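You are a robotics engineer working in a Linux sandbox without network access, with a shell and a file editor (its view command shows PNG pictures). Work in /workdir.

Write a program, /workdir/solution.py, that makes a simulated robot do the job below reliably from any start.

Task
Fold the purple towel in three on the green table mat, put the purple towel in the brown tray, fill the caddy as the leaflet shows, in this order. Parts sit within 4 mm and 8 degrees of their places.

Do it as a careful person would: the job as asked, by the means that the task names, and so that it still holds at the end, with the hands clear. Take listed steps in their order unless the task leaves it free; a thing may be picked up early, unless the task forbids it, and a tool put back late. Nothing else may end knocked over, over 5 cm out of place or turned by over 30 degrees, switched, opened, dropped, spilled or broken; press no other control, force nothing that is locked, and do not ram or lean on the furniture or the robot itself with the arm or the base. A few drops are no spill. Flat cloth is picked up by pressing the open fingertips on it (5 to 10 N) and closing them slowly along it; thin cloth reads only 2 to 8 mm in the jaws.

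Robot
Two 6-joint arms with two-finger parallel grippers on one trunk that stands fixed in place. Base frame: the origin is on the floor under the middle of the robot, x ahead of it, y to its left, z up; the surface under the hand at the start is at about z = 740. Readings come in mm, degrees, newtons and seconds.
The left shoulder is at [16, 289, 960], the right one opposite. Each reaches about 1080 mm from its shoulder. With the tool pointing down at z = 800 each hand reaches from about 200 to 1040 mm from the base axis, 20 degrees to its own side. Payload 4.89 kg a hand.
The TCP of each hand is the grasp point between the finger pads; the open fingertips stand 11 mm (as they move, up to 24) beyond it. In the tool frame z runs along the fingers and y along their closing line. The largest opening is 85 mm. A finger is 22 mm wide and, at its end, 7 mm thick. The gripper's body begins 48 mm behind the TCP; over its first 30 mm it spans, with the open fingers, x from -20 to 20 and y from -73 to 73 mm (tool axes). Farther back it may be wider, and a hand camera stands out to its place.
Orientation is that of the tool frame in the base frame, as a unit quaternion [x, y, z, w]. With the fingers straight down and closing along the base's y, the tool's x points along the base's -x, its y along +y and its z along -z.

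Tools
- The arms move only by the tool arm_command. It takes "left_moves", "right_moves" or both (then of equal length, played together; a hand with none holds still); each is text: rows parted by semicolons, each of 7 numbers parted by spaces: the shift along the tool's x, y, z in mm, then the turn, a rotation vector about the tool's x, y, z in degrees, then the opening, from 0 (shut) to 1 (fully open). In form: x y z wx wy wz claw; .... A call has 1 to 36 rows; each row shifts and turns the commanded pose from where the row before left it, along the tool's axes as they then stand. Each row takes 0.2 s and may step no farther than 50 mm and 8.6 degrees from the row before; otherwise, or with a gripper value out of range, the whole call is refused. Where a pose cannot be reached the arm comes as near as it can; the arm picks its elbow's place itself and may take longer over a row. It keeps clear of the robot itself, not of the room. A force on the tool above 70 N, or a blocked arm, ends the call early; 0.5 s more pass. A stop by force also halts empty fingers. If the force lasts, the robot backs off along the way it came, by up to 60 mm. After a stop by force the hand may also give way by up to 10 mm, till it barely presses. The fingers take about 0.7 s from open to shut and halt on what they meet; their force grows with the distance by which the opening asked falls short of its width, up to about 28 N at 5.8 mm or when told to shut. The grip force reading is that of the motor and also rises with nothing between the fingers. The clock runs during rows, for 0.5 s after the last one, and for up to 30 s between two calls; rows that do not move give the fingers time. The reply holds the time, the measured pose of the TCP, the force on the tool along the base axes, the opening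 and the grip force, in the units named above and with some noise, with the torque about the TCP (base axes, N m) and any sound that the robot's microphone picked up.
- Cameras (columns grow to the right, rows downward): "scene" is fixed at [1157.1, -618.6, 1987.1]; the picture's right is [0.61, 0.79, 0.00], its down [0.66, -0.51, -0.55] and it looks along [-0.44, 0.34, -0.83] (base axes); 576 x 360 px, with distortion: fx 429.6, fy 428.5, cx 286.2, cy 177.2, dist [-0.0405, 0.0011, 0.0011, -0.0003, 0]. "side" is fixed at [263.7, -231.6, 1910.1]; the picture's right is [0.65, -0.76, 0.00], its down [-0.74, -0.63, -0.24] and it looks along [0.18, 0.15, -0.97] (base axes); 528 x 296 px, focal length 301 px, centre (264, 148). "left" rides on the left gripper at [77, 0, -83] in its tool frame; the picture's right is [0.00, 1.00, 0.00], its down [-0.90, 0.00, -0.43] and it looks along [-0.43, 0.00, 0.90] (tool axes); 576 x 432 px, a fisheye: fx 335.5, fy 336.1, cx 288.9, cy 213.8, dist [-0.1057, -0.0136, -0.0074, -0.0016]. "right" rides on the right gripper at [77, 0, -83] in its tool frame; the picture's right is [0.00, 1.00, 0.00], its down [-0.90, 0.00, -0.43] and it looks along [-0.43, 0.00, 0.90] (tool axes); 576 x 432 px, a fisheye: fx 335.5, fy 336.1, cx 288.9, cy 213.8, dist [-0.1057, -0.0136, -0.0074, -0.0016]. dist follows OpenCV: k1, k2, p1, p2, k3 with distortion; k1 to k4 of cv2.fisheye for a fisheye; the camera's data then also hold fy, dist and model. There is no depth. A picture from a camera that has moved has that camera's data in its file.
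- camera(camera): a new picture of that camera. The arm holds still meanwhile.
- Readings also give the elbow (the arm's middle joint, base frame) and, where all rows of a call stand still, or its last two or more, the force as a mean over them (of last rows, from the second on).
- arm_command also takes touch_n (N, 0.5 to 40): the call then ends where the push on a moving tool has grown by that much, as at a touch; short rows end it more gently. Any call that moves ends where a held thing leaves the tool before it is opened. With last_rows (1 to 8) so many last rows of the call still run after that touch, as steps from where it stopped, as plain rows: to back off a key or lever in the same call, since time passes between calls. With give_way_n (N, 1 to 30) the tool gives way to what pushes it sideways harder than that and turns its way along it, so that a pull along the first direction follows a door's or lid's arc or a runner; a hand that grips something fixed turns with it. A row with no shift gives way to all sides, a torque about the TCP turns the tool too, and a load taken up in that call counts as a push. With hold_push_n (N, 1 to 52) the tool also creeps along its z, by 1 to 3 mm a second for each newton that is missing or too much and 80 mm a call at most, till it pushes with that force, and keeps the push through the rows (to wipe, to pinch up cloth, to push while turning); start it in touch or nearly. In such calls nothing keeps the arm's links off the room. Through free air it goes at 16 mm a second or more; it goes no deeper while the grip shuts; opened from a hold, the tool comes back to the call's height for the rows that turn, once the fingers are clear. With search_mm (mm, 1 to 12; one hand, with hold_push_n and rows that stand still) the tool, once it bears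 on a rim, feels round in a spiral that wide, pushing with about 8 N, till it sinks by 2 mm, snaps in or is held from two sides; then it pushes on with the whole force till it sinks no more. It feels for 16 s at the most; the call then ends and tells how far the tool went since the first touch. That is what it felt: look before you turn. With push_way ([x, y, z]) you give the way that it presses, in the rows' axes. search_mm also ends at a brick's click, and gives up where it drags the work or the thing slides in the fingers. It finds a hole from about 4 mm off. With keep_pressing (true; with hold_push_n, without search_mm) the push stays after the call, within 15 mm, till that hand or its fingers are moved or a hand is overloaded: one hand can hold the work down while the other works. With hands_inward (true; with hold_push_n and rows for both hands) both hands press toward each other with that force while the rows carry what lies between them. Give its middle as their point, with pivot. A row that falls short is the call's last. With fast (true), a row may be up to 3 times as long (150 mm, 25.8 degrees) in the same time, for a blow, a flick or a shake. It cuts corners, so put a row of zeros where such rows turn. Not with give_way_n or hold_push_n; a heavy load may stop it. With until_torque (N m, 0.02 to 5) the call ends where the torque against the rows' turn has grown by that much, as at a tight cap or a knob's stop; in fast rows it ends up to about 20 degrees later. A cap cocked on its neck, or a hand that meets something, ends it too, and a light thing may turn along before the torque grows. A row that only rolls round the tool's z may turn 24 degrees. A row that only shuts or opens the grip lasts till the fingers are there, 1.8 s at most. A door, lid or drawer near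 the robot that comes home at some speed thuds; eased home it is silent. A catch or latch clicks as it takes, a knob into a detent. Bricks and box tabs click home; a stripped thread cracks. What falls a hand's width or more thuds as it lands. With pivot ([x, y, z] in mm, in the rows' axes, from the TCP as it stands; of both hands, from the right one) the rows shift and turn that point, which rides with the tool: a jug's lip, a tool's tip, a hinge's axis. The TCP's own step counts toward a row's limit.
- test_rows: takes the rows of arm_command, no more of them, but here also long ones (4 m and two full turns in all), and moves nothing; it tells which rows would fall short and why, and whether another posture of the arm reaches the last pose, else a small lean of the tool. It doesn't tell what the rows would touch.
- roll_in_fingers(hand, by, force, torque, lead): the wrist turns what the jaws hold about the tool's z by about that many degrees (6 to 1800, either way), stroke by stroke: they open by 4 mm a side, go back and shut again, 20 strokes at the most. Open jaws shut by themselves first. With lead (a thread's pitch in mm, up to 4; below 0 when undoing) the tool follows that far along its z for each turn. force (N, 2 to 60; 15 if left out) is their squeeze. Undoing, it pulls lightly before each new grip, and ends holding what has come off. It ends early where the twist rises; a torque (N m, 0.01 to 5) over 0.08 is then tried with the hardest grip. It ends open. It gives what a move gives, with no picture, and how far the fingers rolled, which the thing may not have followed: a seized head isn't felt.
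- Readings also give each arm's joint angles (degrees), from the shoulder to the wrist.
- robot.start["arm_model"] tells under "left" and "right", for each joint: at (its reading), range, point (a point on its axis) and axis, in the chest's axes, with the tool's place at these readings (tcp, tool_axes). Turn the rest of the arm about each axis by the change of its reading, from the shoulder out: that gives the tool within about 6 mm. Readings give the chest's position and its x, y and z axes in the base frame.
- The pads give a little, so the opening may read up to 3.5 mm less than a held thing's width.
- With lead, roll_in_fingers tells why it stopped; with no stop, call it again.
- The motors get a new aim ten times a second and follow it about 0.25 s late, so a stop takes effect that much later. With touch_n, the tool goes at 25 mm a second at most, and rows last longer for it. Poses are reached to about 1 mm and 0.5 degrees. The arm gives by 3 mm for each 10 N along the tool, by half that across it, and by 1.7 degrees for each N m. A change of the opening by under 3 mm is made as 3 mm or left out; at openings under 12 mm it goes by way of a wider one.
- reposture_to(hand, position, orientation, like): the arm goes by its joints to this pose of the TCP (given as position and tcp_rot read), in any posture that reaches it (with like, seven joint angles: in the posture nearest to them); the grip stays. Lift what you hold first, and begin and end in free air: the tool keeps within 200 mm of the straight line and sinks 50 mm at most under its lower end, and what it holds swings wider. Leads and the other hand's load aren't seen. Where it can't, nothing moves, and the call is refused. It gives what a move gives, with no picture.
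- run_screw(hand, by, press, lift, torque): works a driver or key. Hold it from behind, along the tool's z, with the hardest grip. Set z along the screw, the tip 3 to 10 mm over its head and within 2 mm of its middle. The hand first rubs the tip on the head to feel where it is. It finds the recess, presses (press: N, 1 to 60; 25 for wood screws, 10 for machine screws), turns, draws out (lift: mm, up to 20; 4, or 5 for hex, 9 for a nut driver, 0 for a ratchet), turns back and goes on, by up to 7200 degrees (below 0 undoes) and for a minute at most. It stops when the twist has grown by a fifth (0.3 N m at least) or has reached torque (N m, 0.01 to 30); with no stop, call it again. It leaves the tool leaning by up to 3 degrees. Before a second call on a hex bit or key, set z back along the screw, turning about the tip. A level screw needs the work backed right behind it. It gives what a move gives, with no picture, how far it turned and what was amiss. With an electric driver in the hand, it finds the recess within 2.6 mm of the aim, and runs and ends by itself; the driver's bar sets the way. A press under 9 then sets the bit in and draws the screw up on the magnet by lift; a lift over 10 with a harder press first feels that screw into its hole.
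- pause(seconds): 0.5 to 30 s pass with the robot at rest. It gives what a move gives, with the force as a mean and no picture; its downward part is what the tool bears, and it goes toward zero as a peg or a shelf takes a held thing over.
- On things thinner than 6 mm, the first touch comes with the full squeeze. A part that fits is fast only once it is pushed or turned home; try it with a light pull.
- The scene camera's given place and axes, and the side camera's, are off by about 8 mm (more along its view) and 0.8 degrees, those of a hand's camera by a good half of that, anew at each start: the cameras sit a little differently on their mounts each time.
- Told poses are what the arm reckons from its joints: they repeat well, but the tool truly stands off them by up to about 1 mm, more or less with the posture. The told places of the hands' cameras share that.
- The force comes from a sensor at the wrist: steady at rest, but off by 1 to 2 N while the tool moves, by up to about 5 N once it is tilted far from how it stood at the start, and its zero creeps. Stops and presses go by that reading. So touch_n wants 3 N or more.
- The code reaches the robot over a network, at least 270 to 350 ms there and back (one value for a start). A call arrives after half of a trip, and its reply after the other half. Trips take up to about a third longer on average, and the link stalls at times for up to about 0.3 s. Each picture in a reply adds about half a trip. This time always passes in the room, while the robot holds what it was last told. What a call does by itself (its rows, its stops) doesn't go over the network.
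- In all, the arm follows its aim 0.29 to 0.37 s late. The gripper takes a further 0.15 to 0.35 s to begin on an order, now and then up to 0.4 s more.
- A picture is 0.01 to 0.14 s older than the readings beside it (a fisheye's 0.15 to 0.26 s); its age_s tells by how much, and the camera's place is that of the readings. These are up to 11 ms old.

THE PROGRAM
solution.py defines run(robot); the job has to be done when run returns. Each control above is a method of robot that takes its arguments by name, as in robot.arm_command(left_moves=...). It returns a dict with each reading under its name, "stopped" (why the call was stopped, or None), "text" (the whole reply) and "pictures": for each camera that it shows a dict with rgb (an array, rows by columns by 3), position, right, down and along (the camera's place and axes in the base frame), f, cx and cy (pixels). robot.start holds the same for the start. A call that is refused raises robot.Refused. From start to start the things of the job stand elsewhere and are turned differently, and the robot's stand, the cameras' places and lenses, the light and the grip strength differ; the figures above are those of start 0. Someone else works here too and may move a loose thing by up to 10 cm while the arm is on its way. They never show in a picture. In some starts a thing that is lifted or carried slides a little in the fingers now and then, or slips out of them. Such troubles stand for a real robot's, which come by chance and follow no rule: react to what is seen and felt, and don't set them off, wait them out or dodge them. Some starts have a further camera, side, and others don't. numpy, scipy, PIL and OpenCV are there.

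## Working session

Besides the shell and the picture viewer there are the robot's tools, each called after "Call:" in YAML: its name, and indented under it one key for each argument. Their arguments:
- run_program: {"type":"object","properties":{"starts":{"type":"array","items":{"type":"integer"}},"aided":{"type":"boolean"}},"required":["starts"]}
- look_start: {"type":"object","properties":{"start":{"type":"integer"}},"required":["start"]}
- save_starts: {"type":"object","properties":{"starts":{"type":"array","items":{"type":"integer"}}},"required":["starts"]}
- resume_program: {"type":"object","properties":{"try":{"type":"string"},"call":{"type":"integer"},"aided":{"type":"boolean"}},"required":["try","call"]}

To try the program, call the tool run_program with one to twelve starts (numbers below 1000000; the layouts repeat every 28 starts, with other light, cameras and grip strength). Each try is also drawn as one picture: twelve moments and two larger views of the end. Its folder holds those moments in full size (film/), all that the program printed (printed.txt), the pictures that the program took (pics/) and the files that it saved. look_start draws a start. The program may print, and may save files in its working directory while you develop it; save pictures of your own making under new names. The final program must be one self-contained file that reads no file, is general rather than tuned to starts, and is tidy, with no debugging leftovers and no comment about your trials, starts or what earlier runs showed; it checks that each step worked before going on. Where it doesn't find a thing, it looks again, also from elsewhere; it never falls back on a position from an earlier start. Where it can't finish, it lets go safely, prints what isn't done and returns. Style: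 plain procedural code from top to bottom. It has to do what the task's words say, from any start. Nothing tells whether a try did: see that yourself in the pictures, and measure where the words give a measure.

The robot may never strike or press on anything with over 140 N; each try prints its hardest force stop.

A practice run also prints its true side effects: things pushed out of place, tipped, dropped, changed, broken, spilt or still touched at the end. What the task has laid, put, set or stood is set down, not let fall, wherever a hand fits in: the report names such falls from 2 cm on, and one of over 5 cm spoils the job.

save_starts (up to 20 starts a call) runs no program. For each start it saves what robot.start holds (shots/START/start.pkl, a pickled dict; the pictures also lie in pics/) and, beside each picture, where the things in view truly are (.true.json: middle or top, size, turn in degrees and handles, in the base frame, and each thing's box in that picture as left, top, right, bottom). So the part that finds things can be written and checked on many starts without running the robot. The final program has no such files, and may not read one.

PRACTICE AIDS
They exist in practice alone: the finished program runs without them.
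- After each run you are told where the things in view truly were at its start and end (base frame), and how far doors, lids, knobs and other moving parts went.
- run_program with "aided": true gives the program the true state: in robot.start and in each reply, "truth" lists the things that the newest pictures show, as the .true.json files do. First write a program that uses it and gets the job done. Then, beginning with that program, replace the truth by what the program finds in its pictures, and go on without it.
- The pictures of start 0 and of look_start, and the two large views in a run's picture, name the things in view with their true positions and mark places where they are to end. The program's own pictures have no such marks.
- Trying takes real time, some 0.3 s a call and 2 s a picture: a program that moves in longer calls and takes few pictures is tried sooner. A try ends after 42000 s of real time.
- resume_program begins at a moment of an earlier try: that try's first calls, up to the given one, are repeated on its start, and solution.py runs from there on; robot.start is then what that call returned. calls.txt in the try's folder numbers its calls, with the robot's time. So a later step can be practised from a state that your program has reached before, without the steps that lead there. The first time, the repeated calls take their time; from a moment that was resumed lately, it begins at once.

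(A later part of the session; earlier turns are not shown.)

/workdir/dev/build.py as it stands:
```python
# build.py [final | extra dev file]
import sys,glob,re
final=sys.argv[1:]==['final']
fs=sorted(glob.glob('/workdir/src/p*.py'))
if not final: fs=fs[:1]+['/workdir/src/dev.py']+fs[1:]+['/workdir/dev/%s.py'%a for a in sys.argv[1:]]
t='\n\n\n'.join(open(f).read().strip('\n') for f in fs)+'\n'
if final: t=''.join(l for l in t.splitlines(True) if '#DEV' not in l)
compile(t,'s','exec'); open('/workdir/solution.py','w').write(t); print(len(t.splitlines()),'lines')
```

Call:
run_program:
  starts: [3036,3065,3094,3123,3152,3181,3210,3239,3268,3297,3326,3355]

```text
start 3036: the program ran to its end; ended at 490 s after 239 calls; force stops 0; side effects: none; picture: runs/074_start3036/film.png
truly, at the start (base frame, mm): purple towel middle [555.0, -109.0, 743.0], its own corners [[399.0, -333.0, 744.0], [697.0, -336.0, 743.0], [705.0, 106.0, 745.0], [407.0, 109.0, 743.0]], 100% lying open; green table mat top [555.0, -110.0, 740.0], turned -90.0 degrees; tray top [562.0, -470.0, 745.0], turned -86.0 degrees; white soap caddy middle [694.0, 214.0, 759.0], turned -88.0 degrees; slatted drainer middle [375.0, 289.0, 755.0], turned 36.0 degrees; pink soap middle [559.0, 204.0, 757.0], turned 165.0 degrees; small orange bottle middle [484.0, 82.0, 781.0], turned -62.0 degrees; small green bottle middle [562.0, 88.0, 781.0], turned -98.0 degrees; small blue bottle middle [568.0, 313.0, 784.0], turned -35.0 degrees; caddy board middle [540.0, 235.0, 744.0], turned -90.0 degrees; brown tray middle [562.0, -470.0, 754.0], turned -86.0 degrees; green linen box middle [710.0, 420.0, 775.0], turned -90.0 degrees
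truly, at the end (base frame, mm): purple towel middle [558.0, -467.0, 758.0], its own corners [[398.0, -428.0, 748.0], [688.0, -383.0, 775.0], [703.0, -511.0, 756.0], [422.0, -523.0, 754.0]], 31% lying open; green table mat top [555.0, -110.0, 740.0], turned -90.0 degrees; tray top [562.0, -470.0, 745.0], turned -86.0 degrees; white soap caddy middle [695.0, 214.0, 759.0], turned -88.0 degrees; slatted drainer middle [671.0, 213.0, 768.0], turned 92.0 degrees; pink soap middle [674.0, 213.0, 786.0], turned 92.0 degrees; small orange bottle middle [731.0, 260.0, 788.0], turned -133.0 degrees; small green bottle middle [733.0, 216.0, 788.0], turned -95.0 degrees; small blue bottle middle [735.0, 170.0, 788.0], turned -93.0 degrees; brown tray middle [562.0, -470.0, 754.0], turned -86.0 degrees; caddy board middle [540.0, 235.0, 744.0], turned -90.0 degrees; green linen box middle [710.0, 420.0, 775.0], turned -90.0 degrees; banded pack of pillowcases middle [478.0, -886.0, 967.0], turned 179.0 degrees; banded pack of pillowcases middle [478.0, -886.0, 932.0], turned -178.0 degrees; banded pack of pillowcases middle [478.0, -886.0, 897.0], turned -178.0 degrees
Done: the towel lies folded in the tray and the caddy is filled.

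start 3065: the program ran to its end; ended at 543 s after 251 calls; force stops 0; side effects: none; picture: runs/074_start3065/film.png
truly, at the start (base frame, mm): purple towel middle [505.0, -209.0, 743.0], its own corners [[349.0, -433.0, 744.0], [647.0, -436.0, 743.0], [655.0, 6.0, 744.0], [357.0, 9.0, 743.0]], 100% lying open; green table mat top [505.0, -210.0, 740.0], turned -90.0 degrees; tray top [509.0, -591.0, 745.0], turned -78.0 degrees; white soap caddy middle [635.0, 137.0, 759.0], turned -2.0 degrees; slatted drainer middle [352.0, 222.0, 756.0], turned 73.0 degrees; pink soap middle [476.0, 60.0, 757.0], turned -98.0 degrees; small orange bottle middle [420.0, -21.0, 781.0], turned 119.0 degrees; small green bottle middle [546.0, -15.0, 757.0], turned 180.0 degrees; small blue bottle middle [328.0, 47.0, 784.0], turned 87.0 degrees; green linen box middle [660.0, 320.0, 775.0], turned -90.0 degrees; caddy board middle [475.0, 138.0, 744.0], turned -88.0 degrees; brown tray middle [509.0, -591.0, 754.0], turned -78.0 degrees; leaflet middle [876.0, -125.0, 873.0], turned -94.0 degrees; teal t-shirt middle [840.0, -713.0, 770.0], its own corners (two of the hem, then the upper outer ends) [[786.0, -729.0, 741.0], [798.0, -667.0, 741.0], [822.0, -617.0, 741.0], [885.0, -731.0, 741.0]], the middle of its top edge [828.0, -662.0, 773.0], 21% lying open
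truly, at the end (base frame, mm): purple towel middle [504.0, -605.0, 759.0], its own corners [[345.0, -563.0, 748.0], [638.0, -521.0, 773.0], [652.0, -640.0, 755.0], [368.0, -663.0, 750.0]], 31% lying open; green table mat top [505.0, -210.0, 740.0], turned -90.0 degrees; tray top [509.0, -591.0, 745.0], turned -78.0 degrees; white soap caddy middle [636.0, 138.0, 758.0], turned -2.0 degrees; slatted drainer middle [636.0, 114.0, 765.0], turned 178.0 degrees; pink soap middle [638.0, 112.0, 782.0], turned 179.0 degrees; small orange bottle middle [595.0, 173.0, 797.0], turned 114.0 degrees; small green bottle middle [640.0, 173.0, 792.0], turned -160.0 degrees; small blue bottle middle [685.0, 171.0, 787.0], turned 83.0 degrees; brown tray middle [509.0, -591.0, 754.0], turned -78.0 degrees; green linen box middle [660.0, 320.0, 775.0], turned -90.0 degrees; caddy board middle [475.0, 138.0, 744.0], turned -88.0 degrees
Done: the towel lies folded in the tray and the caddy is filled.

start 3094: the program ran to its end; ended at 533 s after 239 calls; force stops 0; side effects: none; picture: runs/074_start3094/film.png
truly, at the start (base frame, mm): purple towel middle [405.0, -159.0, 743.0], its own corners [[249.0, -383.0, 744.0], [547.0, -386.0, 743.0], [555.0, 56.0, 745.0], [257.0, 59.0, 743.0]], 100% lying open; green table mat top [405.0, -160.0, 740.0], turned -90.0 degrees; tray top [423.0, -555.0, 745.0], turned -83.0 degrees; white soap caddy middle [500.0, 182.0, 759.0], turned -92.0 degrees; slatted drainer middle [303.0, 260.0, 756.0], turned 24.0 degrees; pink soap middle [329.0, 117.0, 757.0], turned -121.0 degrees; small orange bottle middle [431.0, 28.0, 781.0], turned -104.0 degrees; small green bottle middle [340.0, 49.0, 781.0], turned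 -60.0 degrees; small blue bottle middle [397.0, 247.0, 784.0], turned 175.0 degrees; green linen box middle [560.0, 370.0, 775.0], turned -90.0 degrees; caddy board middle [408.0, 185.0, 744.0], turned -92.0 degrees; leaflet middle [754.0, -2.0, 873.0], turned -71.0 degrees; brown tray middle [423.0, -555.0, 754.0], turned -83.0 degrees; teal t-shirt middle [740.0, -663.0, 770.0], its own corners (two of the hem, then the upper outer ends) [[686.0, -679.0, 741.0], [699.0, -616.0, 741.0], [722.0, -567.0, 741.0], [785.0, -680.0, 741.0]], the middle of its top edge [728.0, -612.0, 773.0], 21% lying open
truly, at the end (base frame, mm): purple towel middle [421.0, -554.0, 758.0], its own corners [[259.0, -514.0, 748.0], [544.0, -469.0, 783.0], [569.0, -594.0, 756.0], [280.0, -618.0, 756.0]], 33% lying open; green table mat top [405.0, -160.0, 740.0], turned -90.0 degrees; tray top [423.0, -555.0, 745.0], turned -83.0 degrees; white soap caddy middle [502.0, 182.0, 759.0], turned -92.0 degrees; slatted drainer middle [478.0, 182.0, 765.0], turned 88.0 degrees; pink soap middle [478.0, 182.0, 782.0], turned -92.0 degrees; small orange bottle middle [538.0, 226.0, 793.0], turned 180.0 degrees; small green bottle middle [535.0, 181.0, 793.0], turned -16.0 degrees; small blue bottle middle [535.0, 135.0, 793.0], turned 115.0 degrees; brown tray middle [423.0, -555.0, 754.0], turned -83.0 degrees; green linen box middle [560.0, 370.0, 775.0], turned -90.0 degrees; caddy board middle [408.0, 185.0, 744.0], turned -92.0 degrees; teal t-shirt middle [740.0, -663.0, 770.0], its own corners (two of the hem, then the upper outer ends) [[686.0, -679.0, 741.0], [699.0, -616.0, 741.0], [722.0, -567.0, 741.0], [785.0, -680.0, 741.0]], the middle of its top edge [728.0, -612.0, 773.0], 21%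 lying open
Done: the towel lies folded in the tray and the caddy is filled.

start 3123: the program ran to its end; ended at 481 s after 220 calls; force stops 0; side effects: none; picture: runs/074_start3123/film.png
truly, at the start (base frame, mm): purple towel middle [405.0, -159.0, 743.0], its own corners [[249.0, -383.0, 744.0], [547.0, -386.0, 743.0], [552.0, 56.0, 744.0], [258.0, 59.0, 743.0]], 100% lying open; green table mat top [405.0, -160.0, 740.0], turned -90.0 degrees; tray top [404.0, -529.0, 745.0], turned -82.0 degrees; white soap caddy middle [482.0, 185.0, 759.0], turned -90.0 degrees; slatted drainer middle [249.0, 244.0, 756.0], turned -72.0 degrees; pink soap middle [318.0, 133.0, 757.0], turned 83.0 degrees; small orange bottle middle [462.0, 83.0, 762.0], turned -78.0 degrees; small green bottle middle [358.0, 195.0, 784.0], turned 97.0 degrees; small blue bottle middle [350.0, 247.0, 784.0], turned -90.0 degrees; caddy board middle [390.0, 185.0, 744.0], turned -90.0 degrees; green linen box middle [559.0, 371.0, 775.0], turned -92.0 degrees; leaflet middle [752.0, -44.0, 873.0], turned -76.0 degrees; brown tray middle [404.0, -529.0, 754.0], turned -82.0 degrees; teal t-shirt middle [740.0, -663.0, 770.0], its own corners (two of the hem, then the upper outer ends) [[686.0, -679.0, 741.0], [699.0, -616.0, 741.0], [722.0, -567.0, 741.0], [785.0, -680.0, 741.0]], the middle of its top edge [728.0, -612.0, 773.0], 21% lying open
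truly, at the end (base frame, mm): purple towel middle [399.0, -526.0, 760.0], its own corners [[236.0, -479.0, 748.0], [527.0, -434.0, 752.0], [542.0, -567.0, 757.0], [273.0, -591.0, 752.0]], 30% lying open; green table mat top [405.0, -160.0, 740.0], turned -90.0 degrees; tray top [404.0, -529.0, 745.0], turned -82.0 degrees; white soap caddy middle [482.0, 185.0, 759.0], turned -90.0 degrees; slatted drainer middle [457.0, 184.0, 765.0], turned -90.0 degrees; pink soap middle [458.0, 188.0, 782.0], turned 90.0 degrees; small orange bottle middle [515.0, 230.0, 793.0], turned -143.0 degrees; small green bottle middle [517.0, 185.0, 793.0], turned 95.0 degrees; small blue bottle middle [516.0, 140.0, 793.0], turned -151.0 degrees; brown tray middle [404.0, -529.0, 754.0], turned -82.0 degrees; green linen box middle [559.0, 371.0, 775.0], turned -92.0 degrees; caddy board middle [390.0, 185.0, 744.0], turned -90.0 degrees; teal t-shirt middle [740.0, -663.0, 770.0], its own corners (two of the hem, then the upper outer ends) [[686.0, -679.0, 741.0], [699.0, -616.0, 741.0], [722.0, -567.0, 741.0], [785.0, -680.0, 741.0]], the middle of its top edge [728.0, -612.0, 773.0], 21% lying open
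Done: the towel lies folded in the tray and the caddy is filled.

start 3152: the program ran to its end; ended at 559 s after 251 calls; force stops 0; side effects: none; picture: runs/074_start3152/film.png
truly, at the start (base frame, mm): purple towel middle [555.0, -109.0, 743.0], its own corners [[399.0, -333.0, 744.0], [697.0, -336.0, 743.0], [705.0, 106.0, 745.0], [407.0, 109.0, 742.0]], 100% lying open; green table mat top [555.0, -110.0, 740.0], turned -90.0 degrees; tray top [540.0, -508.0, 745.0], turned -94.0 degrees; white soap caddy middle [647.0, 152.0, 759.0], turned -85.0 degrees; slatted drainer middle [405.0, 286.0, 756.0], turned 102.0 degrees; pink soap middle [422.0, 180.0, 757.0], turned 0.0 degrees; small orange bottle middle [540.0, 152.0, 784.0], turned -107.0 degrees; small green bottle middle [413.0, 98.0, 781.0], turned 20.0 degrees; small blue bottle middle [604.0, 263.0, 784.0], turned -64.0 degrees; caddy board middle [540.0, 235.0, 744.0], turned -90.0 degrees; green linen box middle [634.0, 424.0, 775.0], turned -87.0 degrees; brown tray middle [540.0, -508.0, 754.0], turned -94.0 degrees
truly, at the end (base frame, mm): purple towel middle [536.0, -517.0, 758.0], its own corners [[389.0, -444.0, 748.0], [685.0, -460.0, 769.0], [675.0, -583.0, 755.0], [392.0, -549.0, 755.0]], 31% lying open; green table mat top [555.0, -110.0, 740.0], turned -90.0 degrees; tray top [540.0, -508.0, 745.0], turned -94.0 degrees; white soap caddy middle [647.0, 152.0, 759.0], turned -85.0 degrees; slatted drainer middle [623.0, 150.0, 765.0], turned 95.0 degrees; pink soap middle [623.0, 149.0, 782.0], turned -85.0 degrees; small orange bottle middle [677.0, 200.0, 793.0], turned -133.0 degrees; small green bottle middle [682.0, 155.0, 793.0], turned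 23.0 degrees; small blue bottle middle [686.0, 110.0, 793.0], turned -118.0 degrees; brown tray middle [540.0, -508.0, 754.0], turned -94.0 degrees; green linen box middle [634.0, 424.0, 775.0], turned -87.0 degrees; caddy board middle [540.0, 235.0, 744.0], turned -90.0 degrees; banded pack of pillowcases middle [478.0, -886.0, 967.0], turned 179.0 degrees; banded pack of pillowcases middle [478.0, -886.0, 932.0], turned -178.0 degrees; banded pack of pillowcases middle [478.0, -886.0, 897.0], turned -178.0 degrees
Done: the towel lies folded in the tray and the caddy is filled.

start 3181: the program ran to its end; ended at 639 s after 313 calls; force stops 0; side effects: none; picture: runs/074_start3181/film.png
truly, at the start (base frame, mm): purple towel middle [555.0, -59.0, 743.0], its own corners [[399.0, -283.0, 744.0], [697.0, -285.0, 746.0], [705.0, 156.0, 745.0], [406.0, 159.0, 743.0]], 100% lying open; green table mat top [555.0, -60.0, 740.0], turned -90.0 degrees; tray top [552.0, -415.0, 745.0], turned -86.0 degrees; white soap caddy middle [667.0, 256.0, 759.0], turned -71.0 degrees; slatted drainer middle [388.0, 290.0, 756.0], turned -68.0 degrees; pink soap middle [455.0, 130.0, 755.0], turned -31.0 degrees; small orange bottle middle [495.0, 301.0, 784.0], turned -54.0 degrees; small green bottle middle [550.0, 154.0, 781.0], turned -134.0 degrees; small blue bottle middle [529.0, 417.0, 753.0], turned -179.0 degrees; caddy board middle [540.0, 285.0, 744.0], turned -90.0 degrees; brown tray middle [552.0, -415.0, 754.0], turned -86.0 degrees; leaflet middle [927.0, -27.0, 873.0], turned -81.0 degrees; green linen box middle [711.0, 466.0, 775.0], turned -91.0 degrees
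truly, at the end (base frame, mm): purple towel middle [547.0, -425.0, 758.0], its own corners [[387.0, -364.0, 752.0], [681.0, -343.0, 770.0], [693.0, -477.0, 755.0], [406.0, -473.0, 756.0]], 33% lying open; green table mat top [555.0, -60.0, 740.0], turned -90.0 degrees; tray top [552.0, -415.0, 745.0], turned -86.0 degrees; white soap caddy middle [668.0, 256.0, 759.0], turned -71.0 degrees; slatted drainer middle [645.0, 248.0, 765.0], turned -71.0 degrees; pink soap middle [645.0, 248.0, 782.0], turned -71.0 degrees; small orange bottle middle [685.0, 310.0, 793.0], turned -99.0 degrees; small green bottle middle [700.0, 267.0, 793.0], turned -116.0 degrees; small blue bottle middle [714.0, 225.0, 793.0], turned -159.0 degrees; brown tray middle [552.0, -415.0, 754.0], turned -86.0 degrees; caddy board middle [540.0, 285.0, 744.0], turned -90.0 degrees; green linen box middle [711.0, 466.0, 775.0], turned -91.0 degrees; banded pack of pillowcases middle [478.0, -836.0, 967.0], turned 179.0 degrees; banded pack of pillowcases middle [478.0, -836.0, 932.0], turned -178.0 degrees; banded pack of pillowcases middle [477.0, -836.0, 897.0], turned -178.0 degrees
Done: the towel lies folded in the tray and the caddy is filled.

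start 3210: the program ran to its end; ended at 509 s after 245 calls; force stops 0; side effects: none; picture: runs/074_start3210/film.png
truly, at the start (base frame, mm): purple towel middle [455.0, -109.0, 743.0], its own corners [[299.0, -333.0, 744.0], [597.0, -336.0, 743.0], [605.0, 106.0, 744.0], [307.0, 109.0, 743.0]], 100% lying open; green table mat top [455.0, -110.0, 740.0], turned -90.0 degrees; tray top [457.0, -491.0, 745.0], turned -77.0 degrees; white soap caddy middle [520.0, 195.0, 759.0], turned -121.0 degrees; slatted drainer middle [325.0, 278.0, 756.0], turned -89.0 degrees; pink soap middle [321.0, 87.0, 755.0], turned -82.0 degrees; small orange bottle middle [392.0, 248.0, 784.0], turned 36.0 degrees; small green bottle middle [357.0, 197.0, 784.0], turned -171.0 degrees; small blue bottle middle [388.0, 376.0, 753.0], turned -179.0 degrees; caddy board middle [444.0, 241.0, 744.0], turned -89.0 degrees; leaflet middle [805.0, 52.0, 873.0], turned -87.0 degrees; green linen box middle [610.0, 420.0, 775.0], turned -90.0 degrees; brown tray middle [457.0, -491.0, 754.0], turned -77.0 degrees
truly, at the end (base frame, mm): purple towel middle [459.0, -495.0, 758.0], its own corners [[292.0, -481.0, 748.0], [569.0, -390.0, 778.0], [616.0, -519.0, 757.0], [332.0, -574.0, 761.0]], 33% lying open; green table mat top [455.0, -110.0, 740.0], turned -90.0 degrees; tray top [457.0, -491.0, 745.0], turned -77.0 degrees; white soap caddy middle [520.0, 195.0, 759.0], turned -121.0 degrees; slatted drainer middle [499.0, 207.0, 765.0], turned -122.0 degrees; pink soap middle [500.0, 208.0, 782.0], turned -121.0 degrees; small orange bottle middle [573.0, 215.0, 793.0], turned 95.0 degrees; small green bottle middle [550.0, 177.0, 793.0], turned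 -174.0 degrees; small blue bottle middle [526.0, 139.0, 793.0], turned -58.0 degrees; brown tray middle [457.0, -491.0, 754.0], turned -77.0 degrees; green linen box middle [610.0, 420.0, 775.0], turned -90.0 degrees; caddy board middle [444.0, 241.0, 744.0], turned -89.0 degrees; banded pack of pillowcases middle [378.0, -886.0, 967.0], turned 179.0 degrees; banded pack of pillowcases middle [378.0, -886.0, 932.0], turned -178.0 degrees; banded pack of pillowcases middle [377.0, -886.0, 897.0], turned -178.0 degrees; teal t-shirt middle [790.0, -613.0, 770.0], its own corners (two of the hem, then the upper outer ends) [[736.0, -629.0, 741.0], [748.0, -567.0, 741.0], [772.0, -517.0, 741.0], [835.0, -631.0, 741.0]], the middle of its top edge [778.0, -562.0, 773.0], 21% lying open
Done: the towel lies folded in the tray and the caddy is filled.

start 3239: the program ran to its end; ended at 709 s after 312 calls; force stops 0; side effects: none; picture: runs/074_start3239/film.png
truly, at the start (base frame, mm): purple towel middle [605.0, -209.0, 743.0], its own corners [[449.0, -433.0, 744.0], [747.0, -436.0, 743.0], [755.0, 6.0, 744.0], [457.0, 9.0, 743.0]], 100% lying open; green table mat top [605.0, -210.0, 740.0], turned -90.0 degrees; tray top [618.0, -591.0, 745.0], turned -95.0 degrees; white soap caddy middle [749.0, 98.0, 759.0], turned -109.0 degrees; slatted drainer middle [476.0, 220.0, 756.0], turned 71.0 degrees; pink soap middle [546.0, 130.0, 757.0], turned -27.0 degrees; small orange bottle middle [621.0, 1.0, 781.0], turned 153.0 degrees; small green bottle middle [469.0, 74.0, 784.0], turned 39.0 degrees; small blue bottle middle [399.0, 139.0, 753.0], turned -90.0 degrees; caddy board middle [590.0, 135.0, 744.0], turned -90.0 degrees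; brown tray middle [618.0, -591.0, 754.0], turned -95.0 degrees; green linen box middle [736.0, 313.0, 775.0], turned -90.0 degrees
truly, at the end (base frame, mm): purple towel middle [625.0, -594.0, 759.0], its own corners [[485.0, -504.0, 772.0], [756.0, -543.0, 750.0], [756.0, -643.0, 755.0], [471.0, -628.0, 759.0]], 31% lying open; green table mat top [605.0, -210.0, 740.0], turned -90.0 degrees; tray top [618.0, -591.0, 745.0], turned -95.0 degrees; white soap caddy middle [750.0, 98.0, 759.0], turned -109.0 degrees; slatted drainer middle [727.0, 106.0, 767.0], turned 71.0 degrees; pink soap middle [729.0, 105.0, 784.0], turned -109.0 degrees; small orange bottle middle [799.0, 129.0, 788.0], turned -133.0 degrees; small green bottle middle [785.0, 87.0, 789.0], turned 34.0 degrees; small blue bottle middle [771.0, 44.0, 791.0], turned 10.0 degrees; brown tray middle [618.0, -591.0, 754.0], turned -95.0 degrees; green linen box middle [736.0, 313.0, 775.0], turned -90.0 degrees; caddy board middle [590.0, 135.0, 744.0], turned -90.0 degrees
Done: the towel lies folded in the tray and the caddy is filled.

start 3268: the program ran to its end; ended at 327 s after 144 calls; force stops 0; side effects: none; picture: runs/074_start3268/film.png
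truly, at the start (base frame, mm): purple towel middle [505.0, -209.0, 743.0], its own corners [[349.0, -433.0, 744.0], [647.0, -436.0, 743.0], [655.0, 6.0, 743.0], [357.0, 9.0, 743.0]], 100% lying open; green table mat top [505.0, -210.0, 740.0], turned -90.0 degrees; tray top [525.0, -615.0, 745.0], turned -96.0 degrees; white soap caddy middle [597.0, 37.0, 759.0], turned 174.0 degrees; slatted drainer middle [357.0, 200.0, 756.0], turned 4.0 degrees; pink soap middle [372.0, 80.0, 757.0], turned 0.0 degrees; small orange bottle middle [379.0, -16.0, 781.0], turned 141.0 degrees; small green bottle middle [486.0, 78.0, 784.0], turned -18.0 degrees; small blue bottle middle [585.0, 190.0, 784.0], turned 51.0 degrees; caddy board middle [490.0, 135.0, 744.0], turned -90.0 degrees; brown tray middle [525.0, -615.0, 754.0], turned -96.0 degrees; leaflet middle [873.0, -125.0, 873.0], turned -77.0 degrees; green linen box middle [669.0, 314.0, 775.0], turned -92.0 degrees
truly, at the end (base frame, mm): purple towel middle [501.0, -200.0, 743.0], its own corners [[335.0, -409.0, 744.0], [632.0, -432.0, 743.0], [649.0, -7.0, 743.0], [362.0, 21.0, 745.0]], 99% lying open; green table mat top [505.0, -210.0, 740.0], turned -90.0 degrees; tray top [525.0, -615.0, 745.0], turned -96.0 degrees; white soap caddy middle [603.0, 31.0, 758.0], turned 177.0 degrees; slatted drainer middle [357.0, 200.0, 756.0], turned 4.0 degrees; pink soap middle [373.0, 80.0, 757.0], turned 0.0 degrees; small orange bottle middle [463.0, 148.0, 784.0], turned 140.0 degrees; small green bottle middle [487.0, 79.0, 784.0], turned -18.0 degrees; small blue bottle middle [585.0, 192.0, 784.0], turned 51.0 degrees; brown tray middle [525.0, -615.0, 754.0], turned -96.0 degrees; green linen box middle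 [669.0, 314.0, 775.0], turned -92.0 degrees; caddy board middle [490.0, 136.0, 744.0], turned -90.0 degrees
Stopped because the towel's corners could not be pinched up. Not done: fold the towel, put it in the tray, fill the caddy.

start 3297: the program ran to its end; ended at 528 s after 241 calls; force stops 0; side effects: none; picture: runs/074_start3297/film.png
truly, at the start (base frame, mm): purple towel middle [555.0, -159.0, 743.0], its own corners [[399.0, -383.0, 744.0], [697.0, -386.0, 743.0], [705.0, 56.0, 745.0], [407.0, 59.0, 743.0]], 100% lying open; green table mat top [555.0, -160.0, 740.0], turned -90.0 degrees; tray top [568.0, -557.0, 745.0], turned -76.0 degrees; white soap caddy middle [695.0, 164.0, 759.0], turned 159.0 degrees; slatted drainer middle [422.0, 225.0, 756.0], turned -90.0 degrees; pink soap middle [570.0, 28.0, 755.0], turned -143.0 degrees; small orange bottle middle [430.0, 27.0, 781.0], turned -56.0 degrees; small green bottle middle [466.0, 148.0, 784.0], turned 159.0 degrees; small blue bottle middle [493.0, 213.0, 784.0], turned 127.0 degrees; caddy board middle [540.0, 185.0, 744.0], turned -90.0 degrees; leaflet middle [905.0, 1.0, 873.0], turned -91.0 degrees; green linen box middle [710.0, 370.0, 775.0], turned -90.0 degrees
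truly, at the end (base frame, mm): purple towel middle [564.0, -568.0, 757.0], its own corners [[402.0, -537.0, 748.0], [689.0, -475.0, 776.0], [718.0, -595.0, 756.0], [431.0, -630.0, 757.0]], 32% lying open; green table mat top [555.0, -160.0, 740.0], turned -90.0 degrees; tray top [568.0, -557.0, 745.0], turned -76.0 degrees; white soap caddy middle [695.0, 164.0, 759.0], turned 159.0 degrees; slatted drainer middle [704.0, 187.0, 765.0], turned -21.0 degrees; pink soap middle [705.0, 187.0, 782.0], turned 159.0 degrees; small orange bottle middle [724.0, 116.0, 793.0], turned -60.0 degrees; small green bottle middle [683.0, 133.0, 793.0], turned 169.0 degrees; small blue bottle middle [640.0, 148.0, 793.0], turned 122.0 degrees; brown tray middle [568.0, -557.0, 754.0], turned -76.0 degrees; green linen box middle [710.0, 370.0, 775.0], turned -90.0 degrees; caddy board middle [540.0, 185.0, 744.0], turned -90.0 degrees
Done: the towel lies folded in the tray and the caddy is filled.

start 3326: the program ran to its end; ended at 573 s after 279 calls; force stops 0; side effects: none; picture: runs/074_start3326/film.png
truly, at the start (base frame, mm): purple towel middle [555.0, -109.0, 743.0], its own corners [[399.0, -333.0, 744.0], [697.0, -336.0, 743.0], [705.0, 106.0, 745.0], [407.0, 109.0, 743.0]], 100% lying open; green table mat top [555.0, -110.0, 740.0], turned -90.0 degrees; tray top [546.0, -528.0, 745.0], turned -95.0 degrees; white soap caddy middle [632.0, 235.0, 759.0], turned -90.0 degrees; slatted drainer middle [421.0, 326.0, 756.0], turned 124.0 degrees; pink soap middle [437.0, 120.0, 756.0], turned 109.0 degrees; small orange bottle middle [524.0, 77.0, 781.0], turned -38.0 degrees; small green bottle middle [521.0, 171.0, 784.0], turned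 78.0 degrees; small blue bottle middle [532.0, 263.0, 784.0], turned -118.0 degrees; caddy board middle [540.0, 235.0, 744.0], turned -90.0 degrees; green linen box middle [706.0, 420.0, 775.0], turned -95.0 degrees; brown tray middle [546.0, -528.0, 754.0], turned -95.0 degrees
truly, at the end (base frame, mm): purple towel middle [543.0, -533.0, 758.0], its own corners [[391.0, -469.0, 748.0], [685.0, -464.0, 779.0], [679.0, -598.0, 756.0], [394.0, -564.0, 751.0]], 32% lying open; green table mat top [555.0, -110.0, 740.0], turned -90.0 degrees; tray top [546.0, -528.0, 745.0], turned -95.0 degrees; white soap caddy middle [633.0, 235.0, 759.0], turned -90.0 degrees; slatted drainer middle [608.0, 234.0, 765.0], turned 91.0 degrees; pink soap middle [608.0, 236.0, 782.0], turned 90.0 degrees; small orange bottle middle [666.0, 280.0, 793.0], turned -83.0 degrees; small green bottle middle [667.0, 235.0, 793.0], turned 75.0 degrees; small blue bottle middle [666.0, 189.0, 793.0], turned 178.0 degrees; brown tray middle [546.0, -528.0, 754.0], turned -95.0 degrees; caddy board middle [540.0, 235.0, 744.0], turned -90.0 degrees; green linen box middle [706.0, 420.0, 775.0], turned -95.0 degrees; banded pack of pillowcases middle [478.0, -886.0, 967.0], turned 179.0 degrees; banded pack of pillowcases middle [478.0, -886.0, 932.0], turned -178.0 degrees; banded pack of pillowcases middle [477.0, -886.0, 897.0], turned -178.0 degrees
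Done: the towel lies folded in the tray and the caddy is filled.

start 3355: the program ran to its end; ended at 647 s after 294 calls; force stops 0; side effects: none; picture: runs/074_start3355/film.png
truly, at the start (base frame, mm): purple towel middle [554.0, -209.0, 747.0], its own corners [[408.0, -426.0, 764.0], [698.0, -427.0, 766.0], [703.0, 5.0, 744.0], [410.0, 2.0, 761.0]], 98% lying open; green table mat top [555.0, -210.0, 740.0], turned -90.0 degrees; tray top [560.0, -514.0, 745.0], turned -105.0 degrees; white soap caddy middle [675.0, 98.0, 759.0], turned 34.0 degrees; slatted drainer middle [378.0, 166.0, 753.0], turned 120.0 degrees; pink soap middle [456.0, -19.0, 749.0], turned -171.0 degrees; small orange bottle middle [471.0, 121.0, 784.0], turned 65.0 degrees; small green bottle middle [549.0, 4.0, 757.0], turned 1.0 degrees; small blue bottle middle [522.0, 193.0, 784.0], turned -108.0 degrees; brown tray middle [560.0, -514.0, 754.0], turned -105.0 degrees; caddy board middle [546.0, 135.0, 744.0], turned -89.0 degrees; green linen box middle [710.0, 320.0, 775.0], turned -90.0 degrees; leaflet middle [928.0, -75.0, 873.0], turned -82.0 degrees
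truly, at the end (base frame, mm): purple towel middle [557.0, -523.0, 761.0], its own corners [[420.0, -425.0, 748.0], [708.0, -487.0, 753.0], [677.0, -614.0, 757.0], [413.0, -530.0, 754.0]], 30% lying open; green table mat top [555.0, -210.0, 740.0], turned -90.0 degrees; tray top [561.0, -516.0, 745.0], turned -105.0 degrees; white soap caddy middle [675.0, 98.0, 759.0], turned 34.0 degrees; slatted drainer middle [689.0, 78.0, 765.0], turned 34.0 degrees; pink soap middle [688.0, 77.0, 782.0], turned -147.0 degrees; small orange bottle middle [619.0, 102.0, 793.0], turned 99.0 degrees; small green bottle middle [656.0, 126.0, 793.0], turned -48.0 degrees; small blue bottle middle [693.0, 152.0, 793.0], turned -76.0 degrees; brown tray middle [561.0, -516.0, 754.0], turned -105.0 degrees; green linen box middle [710.0, 320.0, 775.0], turned -90.0 degrees; caddy board middle [546.0, 135.0, 744.0], turned -89.0 degrees
Done: the towel lies folded in the tray and the caddy is filled.
```

View /workdir/runs/074_start3268/film.png

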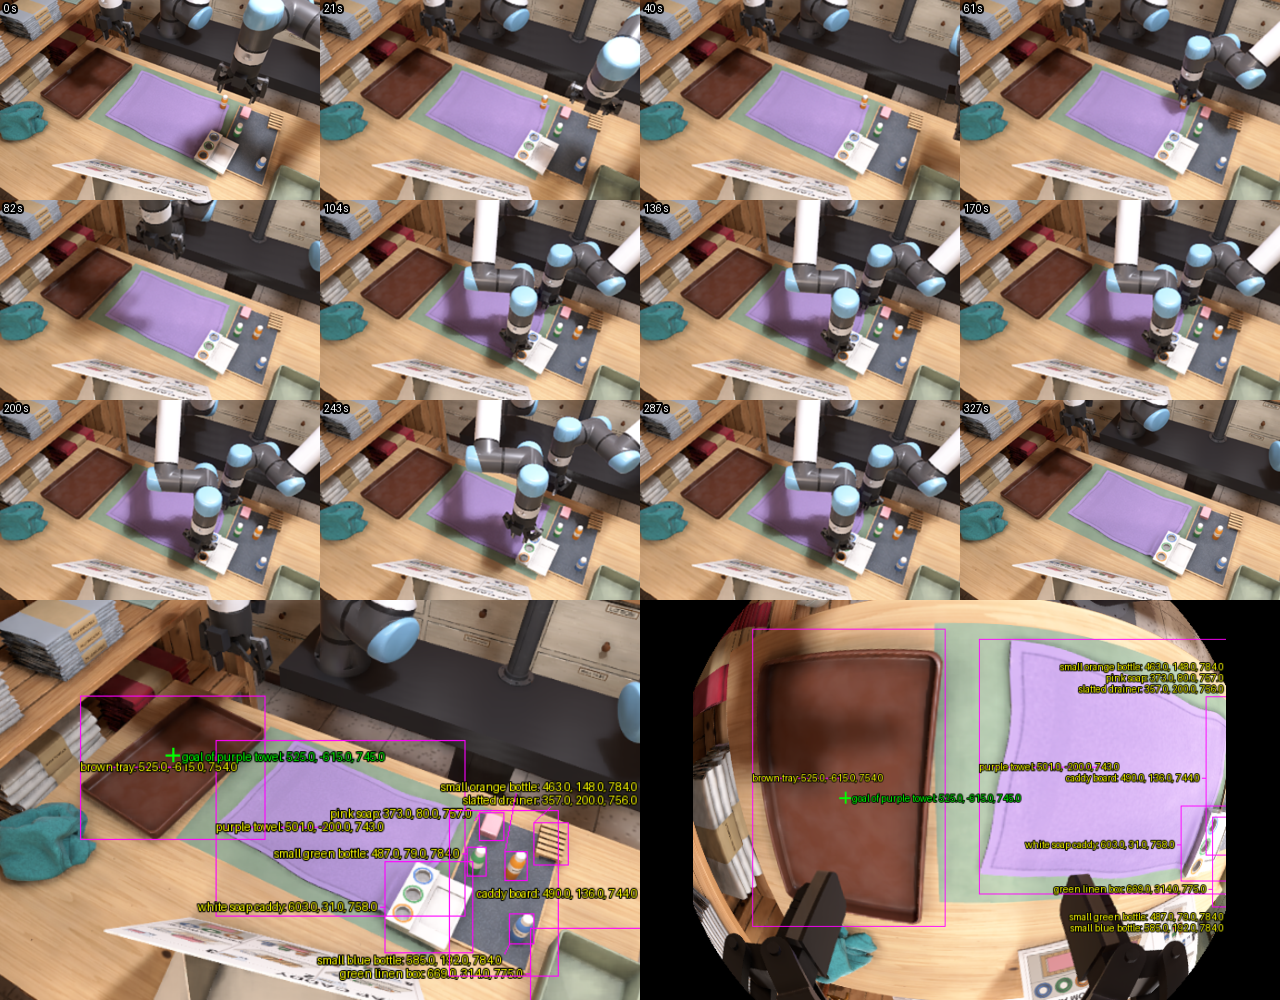

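```bash
cd /workdir && python3 dev/build.py
```

```text
1712 lines
```

Call:
run_program:
  starts: [3268]
  aided: true

```text
start 3268: the program ran to its end; ended at 780 s after 357 calls; force stops 0; side effects: none; picture: runs/075_start3268/film.png
truly, at the start (base frame, mm): purple towel middle [505.0, -209.0, 743.0], its own corners [[349.0, -433.0, 744.0], [647.0, -436.0, 743.0], [655.0, 6.0, 743.0], [357.0, 9.0, 743.0]], 100% lying open; green table mat top [505.0, -210.0, 740.0], turned -90.0 degrees; tray top [525.0, -615.0, 745.0], turned -96.0 degrees; white soap caddy middle [597.0, 37.0, 759.0], turned 174.0 degrees; slatted drainer middle [357.0, 200.0, 756.0], turned 4.0 degrees; pink soap middle [372.0, 80.0, 757.0], turned 0.0 degrees; small orange bottle middle [379.0, -16.0, 781.0], turned 141.0 degrees; small green bottle middle [486.0, 78.0, 784.0], turned -18.0 degrees; small blue bottle middle [585.0, 190.0, 784.0], turned 51.0 degrees; caddy board middle [490.0, 135.0, 744.0], turned -90.0 degrees; brown tray middle [525.0, -615.0, 754.0], turned -96.0 degrees; leaflet middle [873.0, -125.0, 873.0], turned -77.0 degrees; green linen box middle [669.0, 314.0, 775.0], turned -92.0 degrees
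truly, at the end (base frame, mm): purple towel middle [524.0, -621.0, 761.0], its own corners [[380.0, -536.0, 757.0], [673.0, -575.0, 756.0], [648.0, -700.0, 756.0], [383.0, -642.0, 751.0]], 29% lying open; green table mat top [505.0, -210.0, 740.0], turned -90.0 degrees; tray top [525.0, -615.0, 745.0], turned -96.0 degrees; white soap caddy middle [595.0, 40.0, 758.0], turned 178.0 degrees; slatted drainer middle [596.0, 63.0, 767.0], turned -2.0 degrees; pink soap middle [596.0, 61.0, 785.0], turned -1.0 degrees; small orange bottle middle [639.0, 2.0, 788.0], turned -12.0 degrees; small green bottle middle [594.0, 3.0, 788.0], turned -38.0 degrees; small blue bottle middle [549.0, 4.0, 788.0], turned 95.0 degrees; brown tray middle [525.0, -615.0, 754.0], turned -96.0 degrees; green linen box middle [669.0, 314.0, 775.0], turned -92.0 degrees; caddy board middle [490.0, 136.0, 744.0], turned -90.0 degrees
Done: the towel lies folded in the tray and the caddy is filled.
```

```bash
cd /workdir && sed -n '/^STATE/,$p' runs/075_start3268/log.txt | cut -c1-210 | grep -v "calibrate\|   view" | head -48
```

```text
STATE 3 451.27 241.38 251.0 235.13
PINCH 1 [-129.9  123.5] [195.4 178.2] 20
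SLIDE -1 38 161.95 199.95
   t=91.0 l [ 367.2 -369.5  875.9] e [0.1 0.5 0.9] F [ 0.3 -0.3 -0.6] w 32.0 r [ 620.6 -378.9  874.6] e [-1.   0.  -0.4] F [0.3 0.1 0.3] w 32.4   
   t=93.3 l [ 366.9 -369.8  792. ] e [-0.2  0.2  1. ] F [ 0.6 -0.1  1.3] w 32.0 r [ 620.7 -379.4  790.4] e [-0.9 -0.5 -0.6] F [-0.5 -0.1  0.1] w 32.4   
   t=95.4 l [ 367.  -370.1  771. ] e [-0.1 -0.1  1. ] F [1.1 0.  0.7] w 32.0 r [ 620.6 -378.7  769.4] e [-1.   0.2 -0.6] F [0.1 0.3 0.3] w 32.4 {'touch_n': 4}  
   changed area 0.0
   t=99.7 l [ 366.2 -407.4  767.2] e [ 0.3  0.6 -2.8] F [0.6 1.2 5.8] w 32.4 r [ 618.9 -416.   766.8] e [-1.4  0.9 -3.2] F [0.3 2.1 4.9] w 32.8 {'hold_push_n': 5}  
   t=103.9 l [ 365.4 -408.4  874.9] e [-0.8 -0.9 -0.1] F [ 0.6  0.5 -0.4] w 32.0 r [ 618.8 -416.7  874.9] e [-0.2 -0.7 -0.1] F [-0.3  0.  -0.4] w 32.4   
   t=111.4 l [ 440.   460.7 1000. ] e [ 0.1 -1.1  0. ] F [ 0.5 -0.4 -0.7] w 85.2   
   t=114.1 r [ 558.1 -212.9 1112.1] e [ 0.5 -0.2 -0.7] F [-0.2 -0.7  0.1] w 85.2   
TOWEL seen [ 499.4 -247.1] yaw -0.91 [311.5 448.6] fill 0.93
TOWEL true [[348, -470, 744], [645, -473, 743], [654, -31, 745], [355, -28, 743]] hull [[355, -28], [348, -470], [645, -473], [654, -31]] 745.0 1.0
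PINCH 1 [-124.6  127.7] [196.3 206.3] 0
   t=119.0 l [377.  -49.5 874.8] e [-0.9 -0.6 -0.2] F [ 0.3  0.7 -0.1] w 32.0 r [631.5 -43.3 874.4] e [ 1.2 -0.4 -0.6] F [-0.3  0.   0.2] w 32.4   
   hem left 21.0 [1. 0.]
   hem right 15.0 [1.  0.1]
   t=122.5 l [377.  -45.3 791. ] e [-1.  -0.4  0. ] F [ 0.6 -0.3 -0.1] w 32.0 r [631.6 -45.9 790.1] e [ 1.3 -1.  -0.9] F [ 0.  -0.2  0.2] w 32.4   
   t=124.1 l [377.3 -45.6 786.4] e [-0.7 -0.7 16.4] F [ 0.7  0.5 -0.4] w 32.0 r [631.6 -45.9 785.8] e [ 1.3 -1.  15.8] F [ 0.2 -0.1  0.2] w 32.8 {'touch_n': 4} stopped in row 3 (right hand): the force on the to
   changed area 0.0
   t=130.7 l [377.8 -45.8 768.4] e [  0.6  -0.2 -18. ] F [ 1.3 -1.4  7.5] w 4.0 r [631.4 -46.  767.2] e [ -0.2  -0.2 -18.6] F [-2.5 -1.7 10.3] w 0.0 {'hold_push_n': 7.5}  
   t=134.9 l [377.7 -46.2 874.9] e [-0.1 -0.4 -0.1] F [ 0.5 -0.5 -0.2] w 32.0 r [630.5 -45.8 873.6] e [-0.9  0.2 -1.4] F [ 0.2  0.3 -0.2] w 32.0   
   t=139.1 l [ 440.5  461.2 1001.1] e [ 0.6 -0.6  1.1] F [ 0.4 -0.3  0.1] w 85.2   
   t=142.0 r [ 552.9 -246.2 1112. ] e [-1.2  0.9 -0.8] F [-0.6  0.  -0.4] w 84.8   
TOWEL seen [ 500.  -245.8] yaw -3.03 [307.8 442.6] fill 0.93
TOWEL true [[342, -459, 744], [641, -472, 743], [650, -35, 745], [359, -25, 744]] hull [[342, -459], [641, -472], [650, -35], [359, -25]] 747.0 1.0
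PINCH 1 [-130.6  118.5] [192.3 197.5] 0
   t=146.9 l [378.9 -46.7 875.3] e [-0.9  0.1  0.3] F [ 1.1 -0.1 -0.6] w 32.0 r [628.9 -54.9 873.4] e [ 0.1 -0.  -1.6] F [-0.3  0.   0.4] w 32.0   
   hem left 20.0 [1. 0.]
   hem right 22.5 [1. 0.]
   t=150.5 l [379.5 -43.3 791.4] e [-0.4  0.5  0.4] F [ 1.3 -0.1  0.4] w 32.0 r [629.3 -49.6 790. ] e [ 0.2 -0.2 -1. ] F [ 0.2 -0.2  0.3] w 32.0   
   t=152.6 l [379.5 -43.6 770.6] e [-0.4  0.2  0.6] F [0.7 0.1 0.5] w 32.0 r [629.4 -49.5 768.9] e [ 0.3 -0.1 -1.1] F [0.1 0.5 0.7] w 32.0 {'touch_n': 4}  
   changed area 60.0
   t=158.1 l [379.5 -44.  767.3] e [-0.4 -0.2 -2.7] F [-0.2  0.2  8.4] w 4.0 r [629.8 -49.  768.3] e [ 0.7  0.4 -1.7] F [0.5 0.2 6.4] w 4.0 {'hold_push_n': 8.0}  
ARC 1 30 [-105.2 -109. ]
   t=163.5 l [ 368.9 -253.5  778.6] e [ 0.1  0.4 -0.4] F [0.8 0.6 1.5] w 4.0 r [ 618.2 -268.3  776.9] e [ 0.7 -1.2 -2.1] F [ 0.5 -0.2  0.6] w 4.0   
   t=164.7 l [ 368.7 -253.5  778.8] e [-0.1  0.4 -0.2] F [1.  0.7 1. ] w 4.0 r [ 618.1 -268.1  776.9] e [ 0.6 -1.  -2.1] F [ 0.3 -0.2  0.7] w 4.0   
   t=168.0 l [ 368.7 -253.5  778.8] e [-0.1  0.4 -0.2] F [0.7 0.9 0.1] w 25.2 r [ 618.1 -268.   777. ] e [ 0.6 -0.9 -2. ] F [ 0.4 -0.2  0.4] w 25.2   
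   t=170.5 l [ 365.4 -313.5  785.8] e [-0.2  0.4 -0.2] F [ 0.2  0.1 -0.9] w 25.2 r [ 615.9 -327.9  783.9] e [ 1.5 -0.9 -2.1] F [0.4 0.3 0. ] w 25.2   
   t=173.1 l [ 365.7 -313.5  874.2] e [ 0.1  0.4 -0.8] F [0.4 0.3 0.2] w 25.2 r [ 615.9 -327.8  873.2] e [ 1.5 -0.8 -1.8] F [-0.6  0.  -0.1] w 25.2   
   t=179.4 l [438.  462.7 998.9] e [-1.9  0.9 -1.1] F [ 1.1 -0.4  0.1] w 85.2   
   t=181.9 r [ 556.  -247.  1111.4] e [ 1.2 -1.2 -1.4] F [-0.3 -0.6 -0.1] w 85.2   
TOWEL seen [ 497.  -302.7] yaw -1.24 [313.5 299.2] fill 0.93
TOWEL true [[345, -450, 744], [644, -454, 743], [638, -293, 751], [345, -277, 753]] hull [[363, -152], [345, -450], [644, -454], [653, -157]] 758.0 0.69
SQUARE? 236.05 329.05 [313.5 299.2] 0.93
STATE 2 299.18 252.47 256.08 235.13
PINCH -1 [-132.5  123.9] [-131.2 -131.6] 25
SLIDE 1 43 103.64 146.64
```

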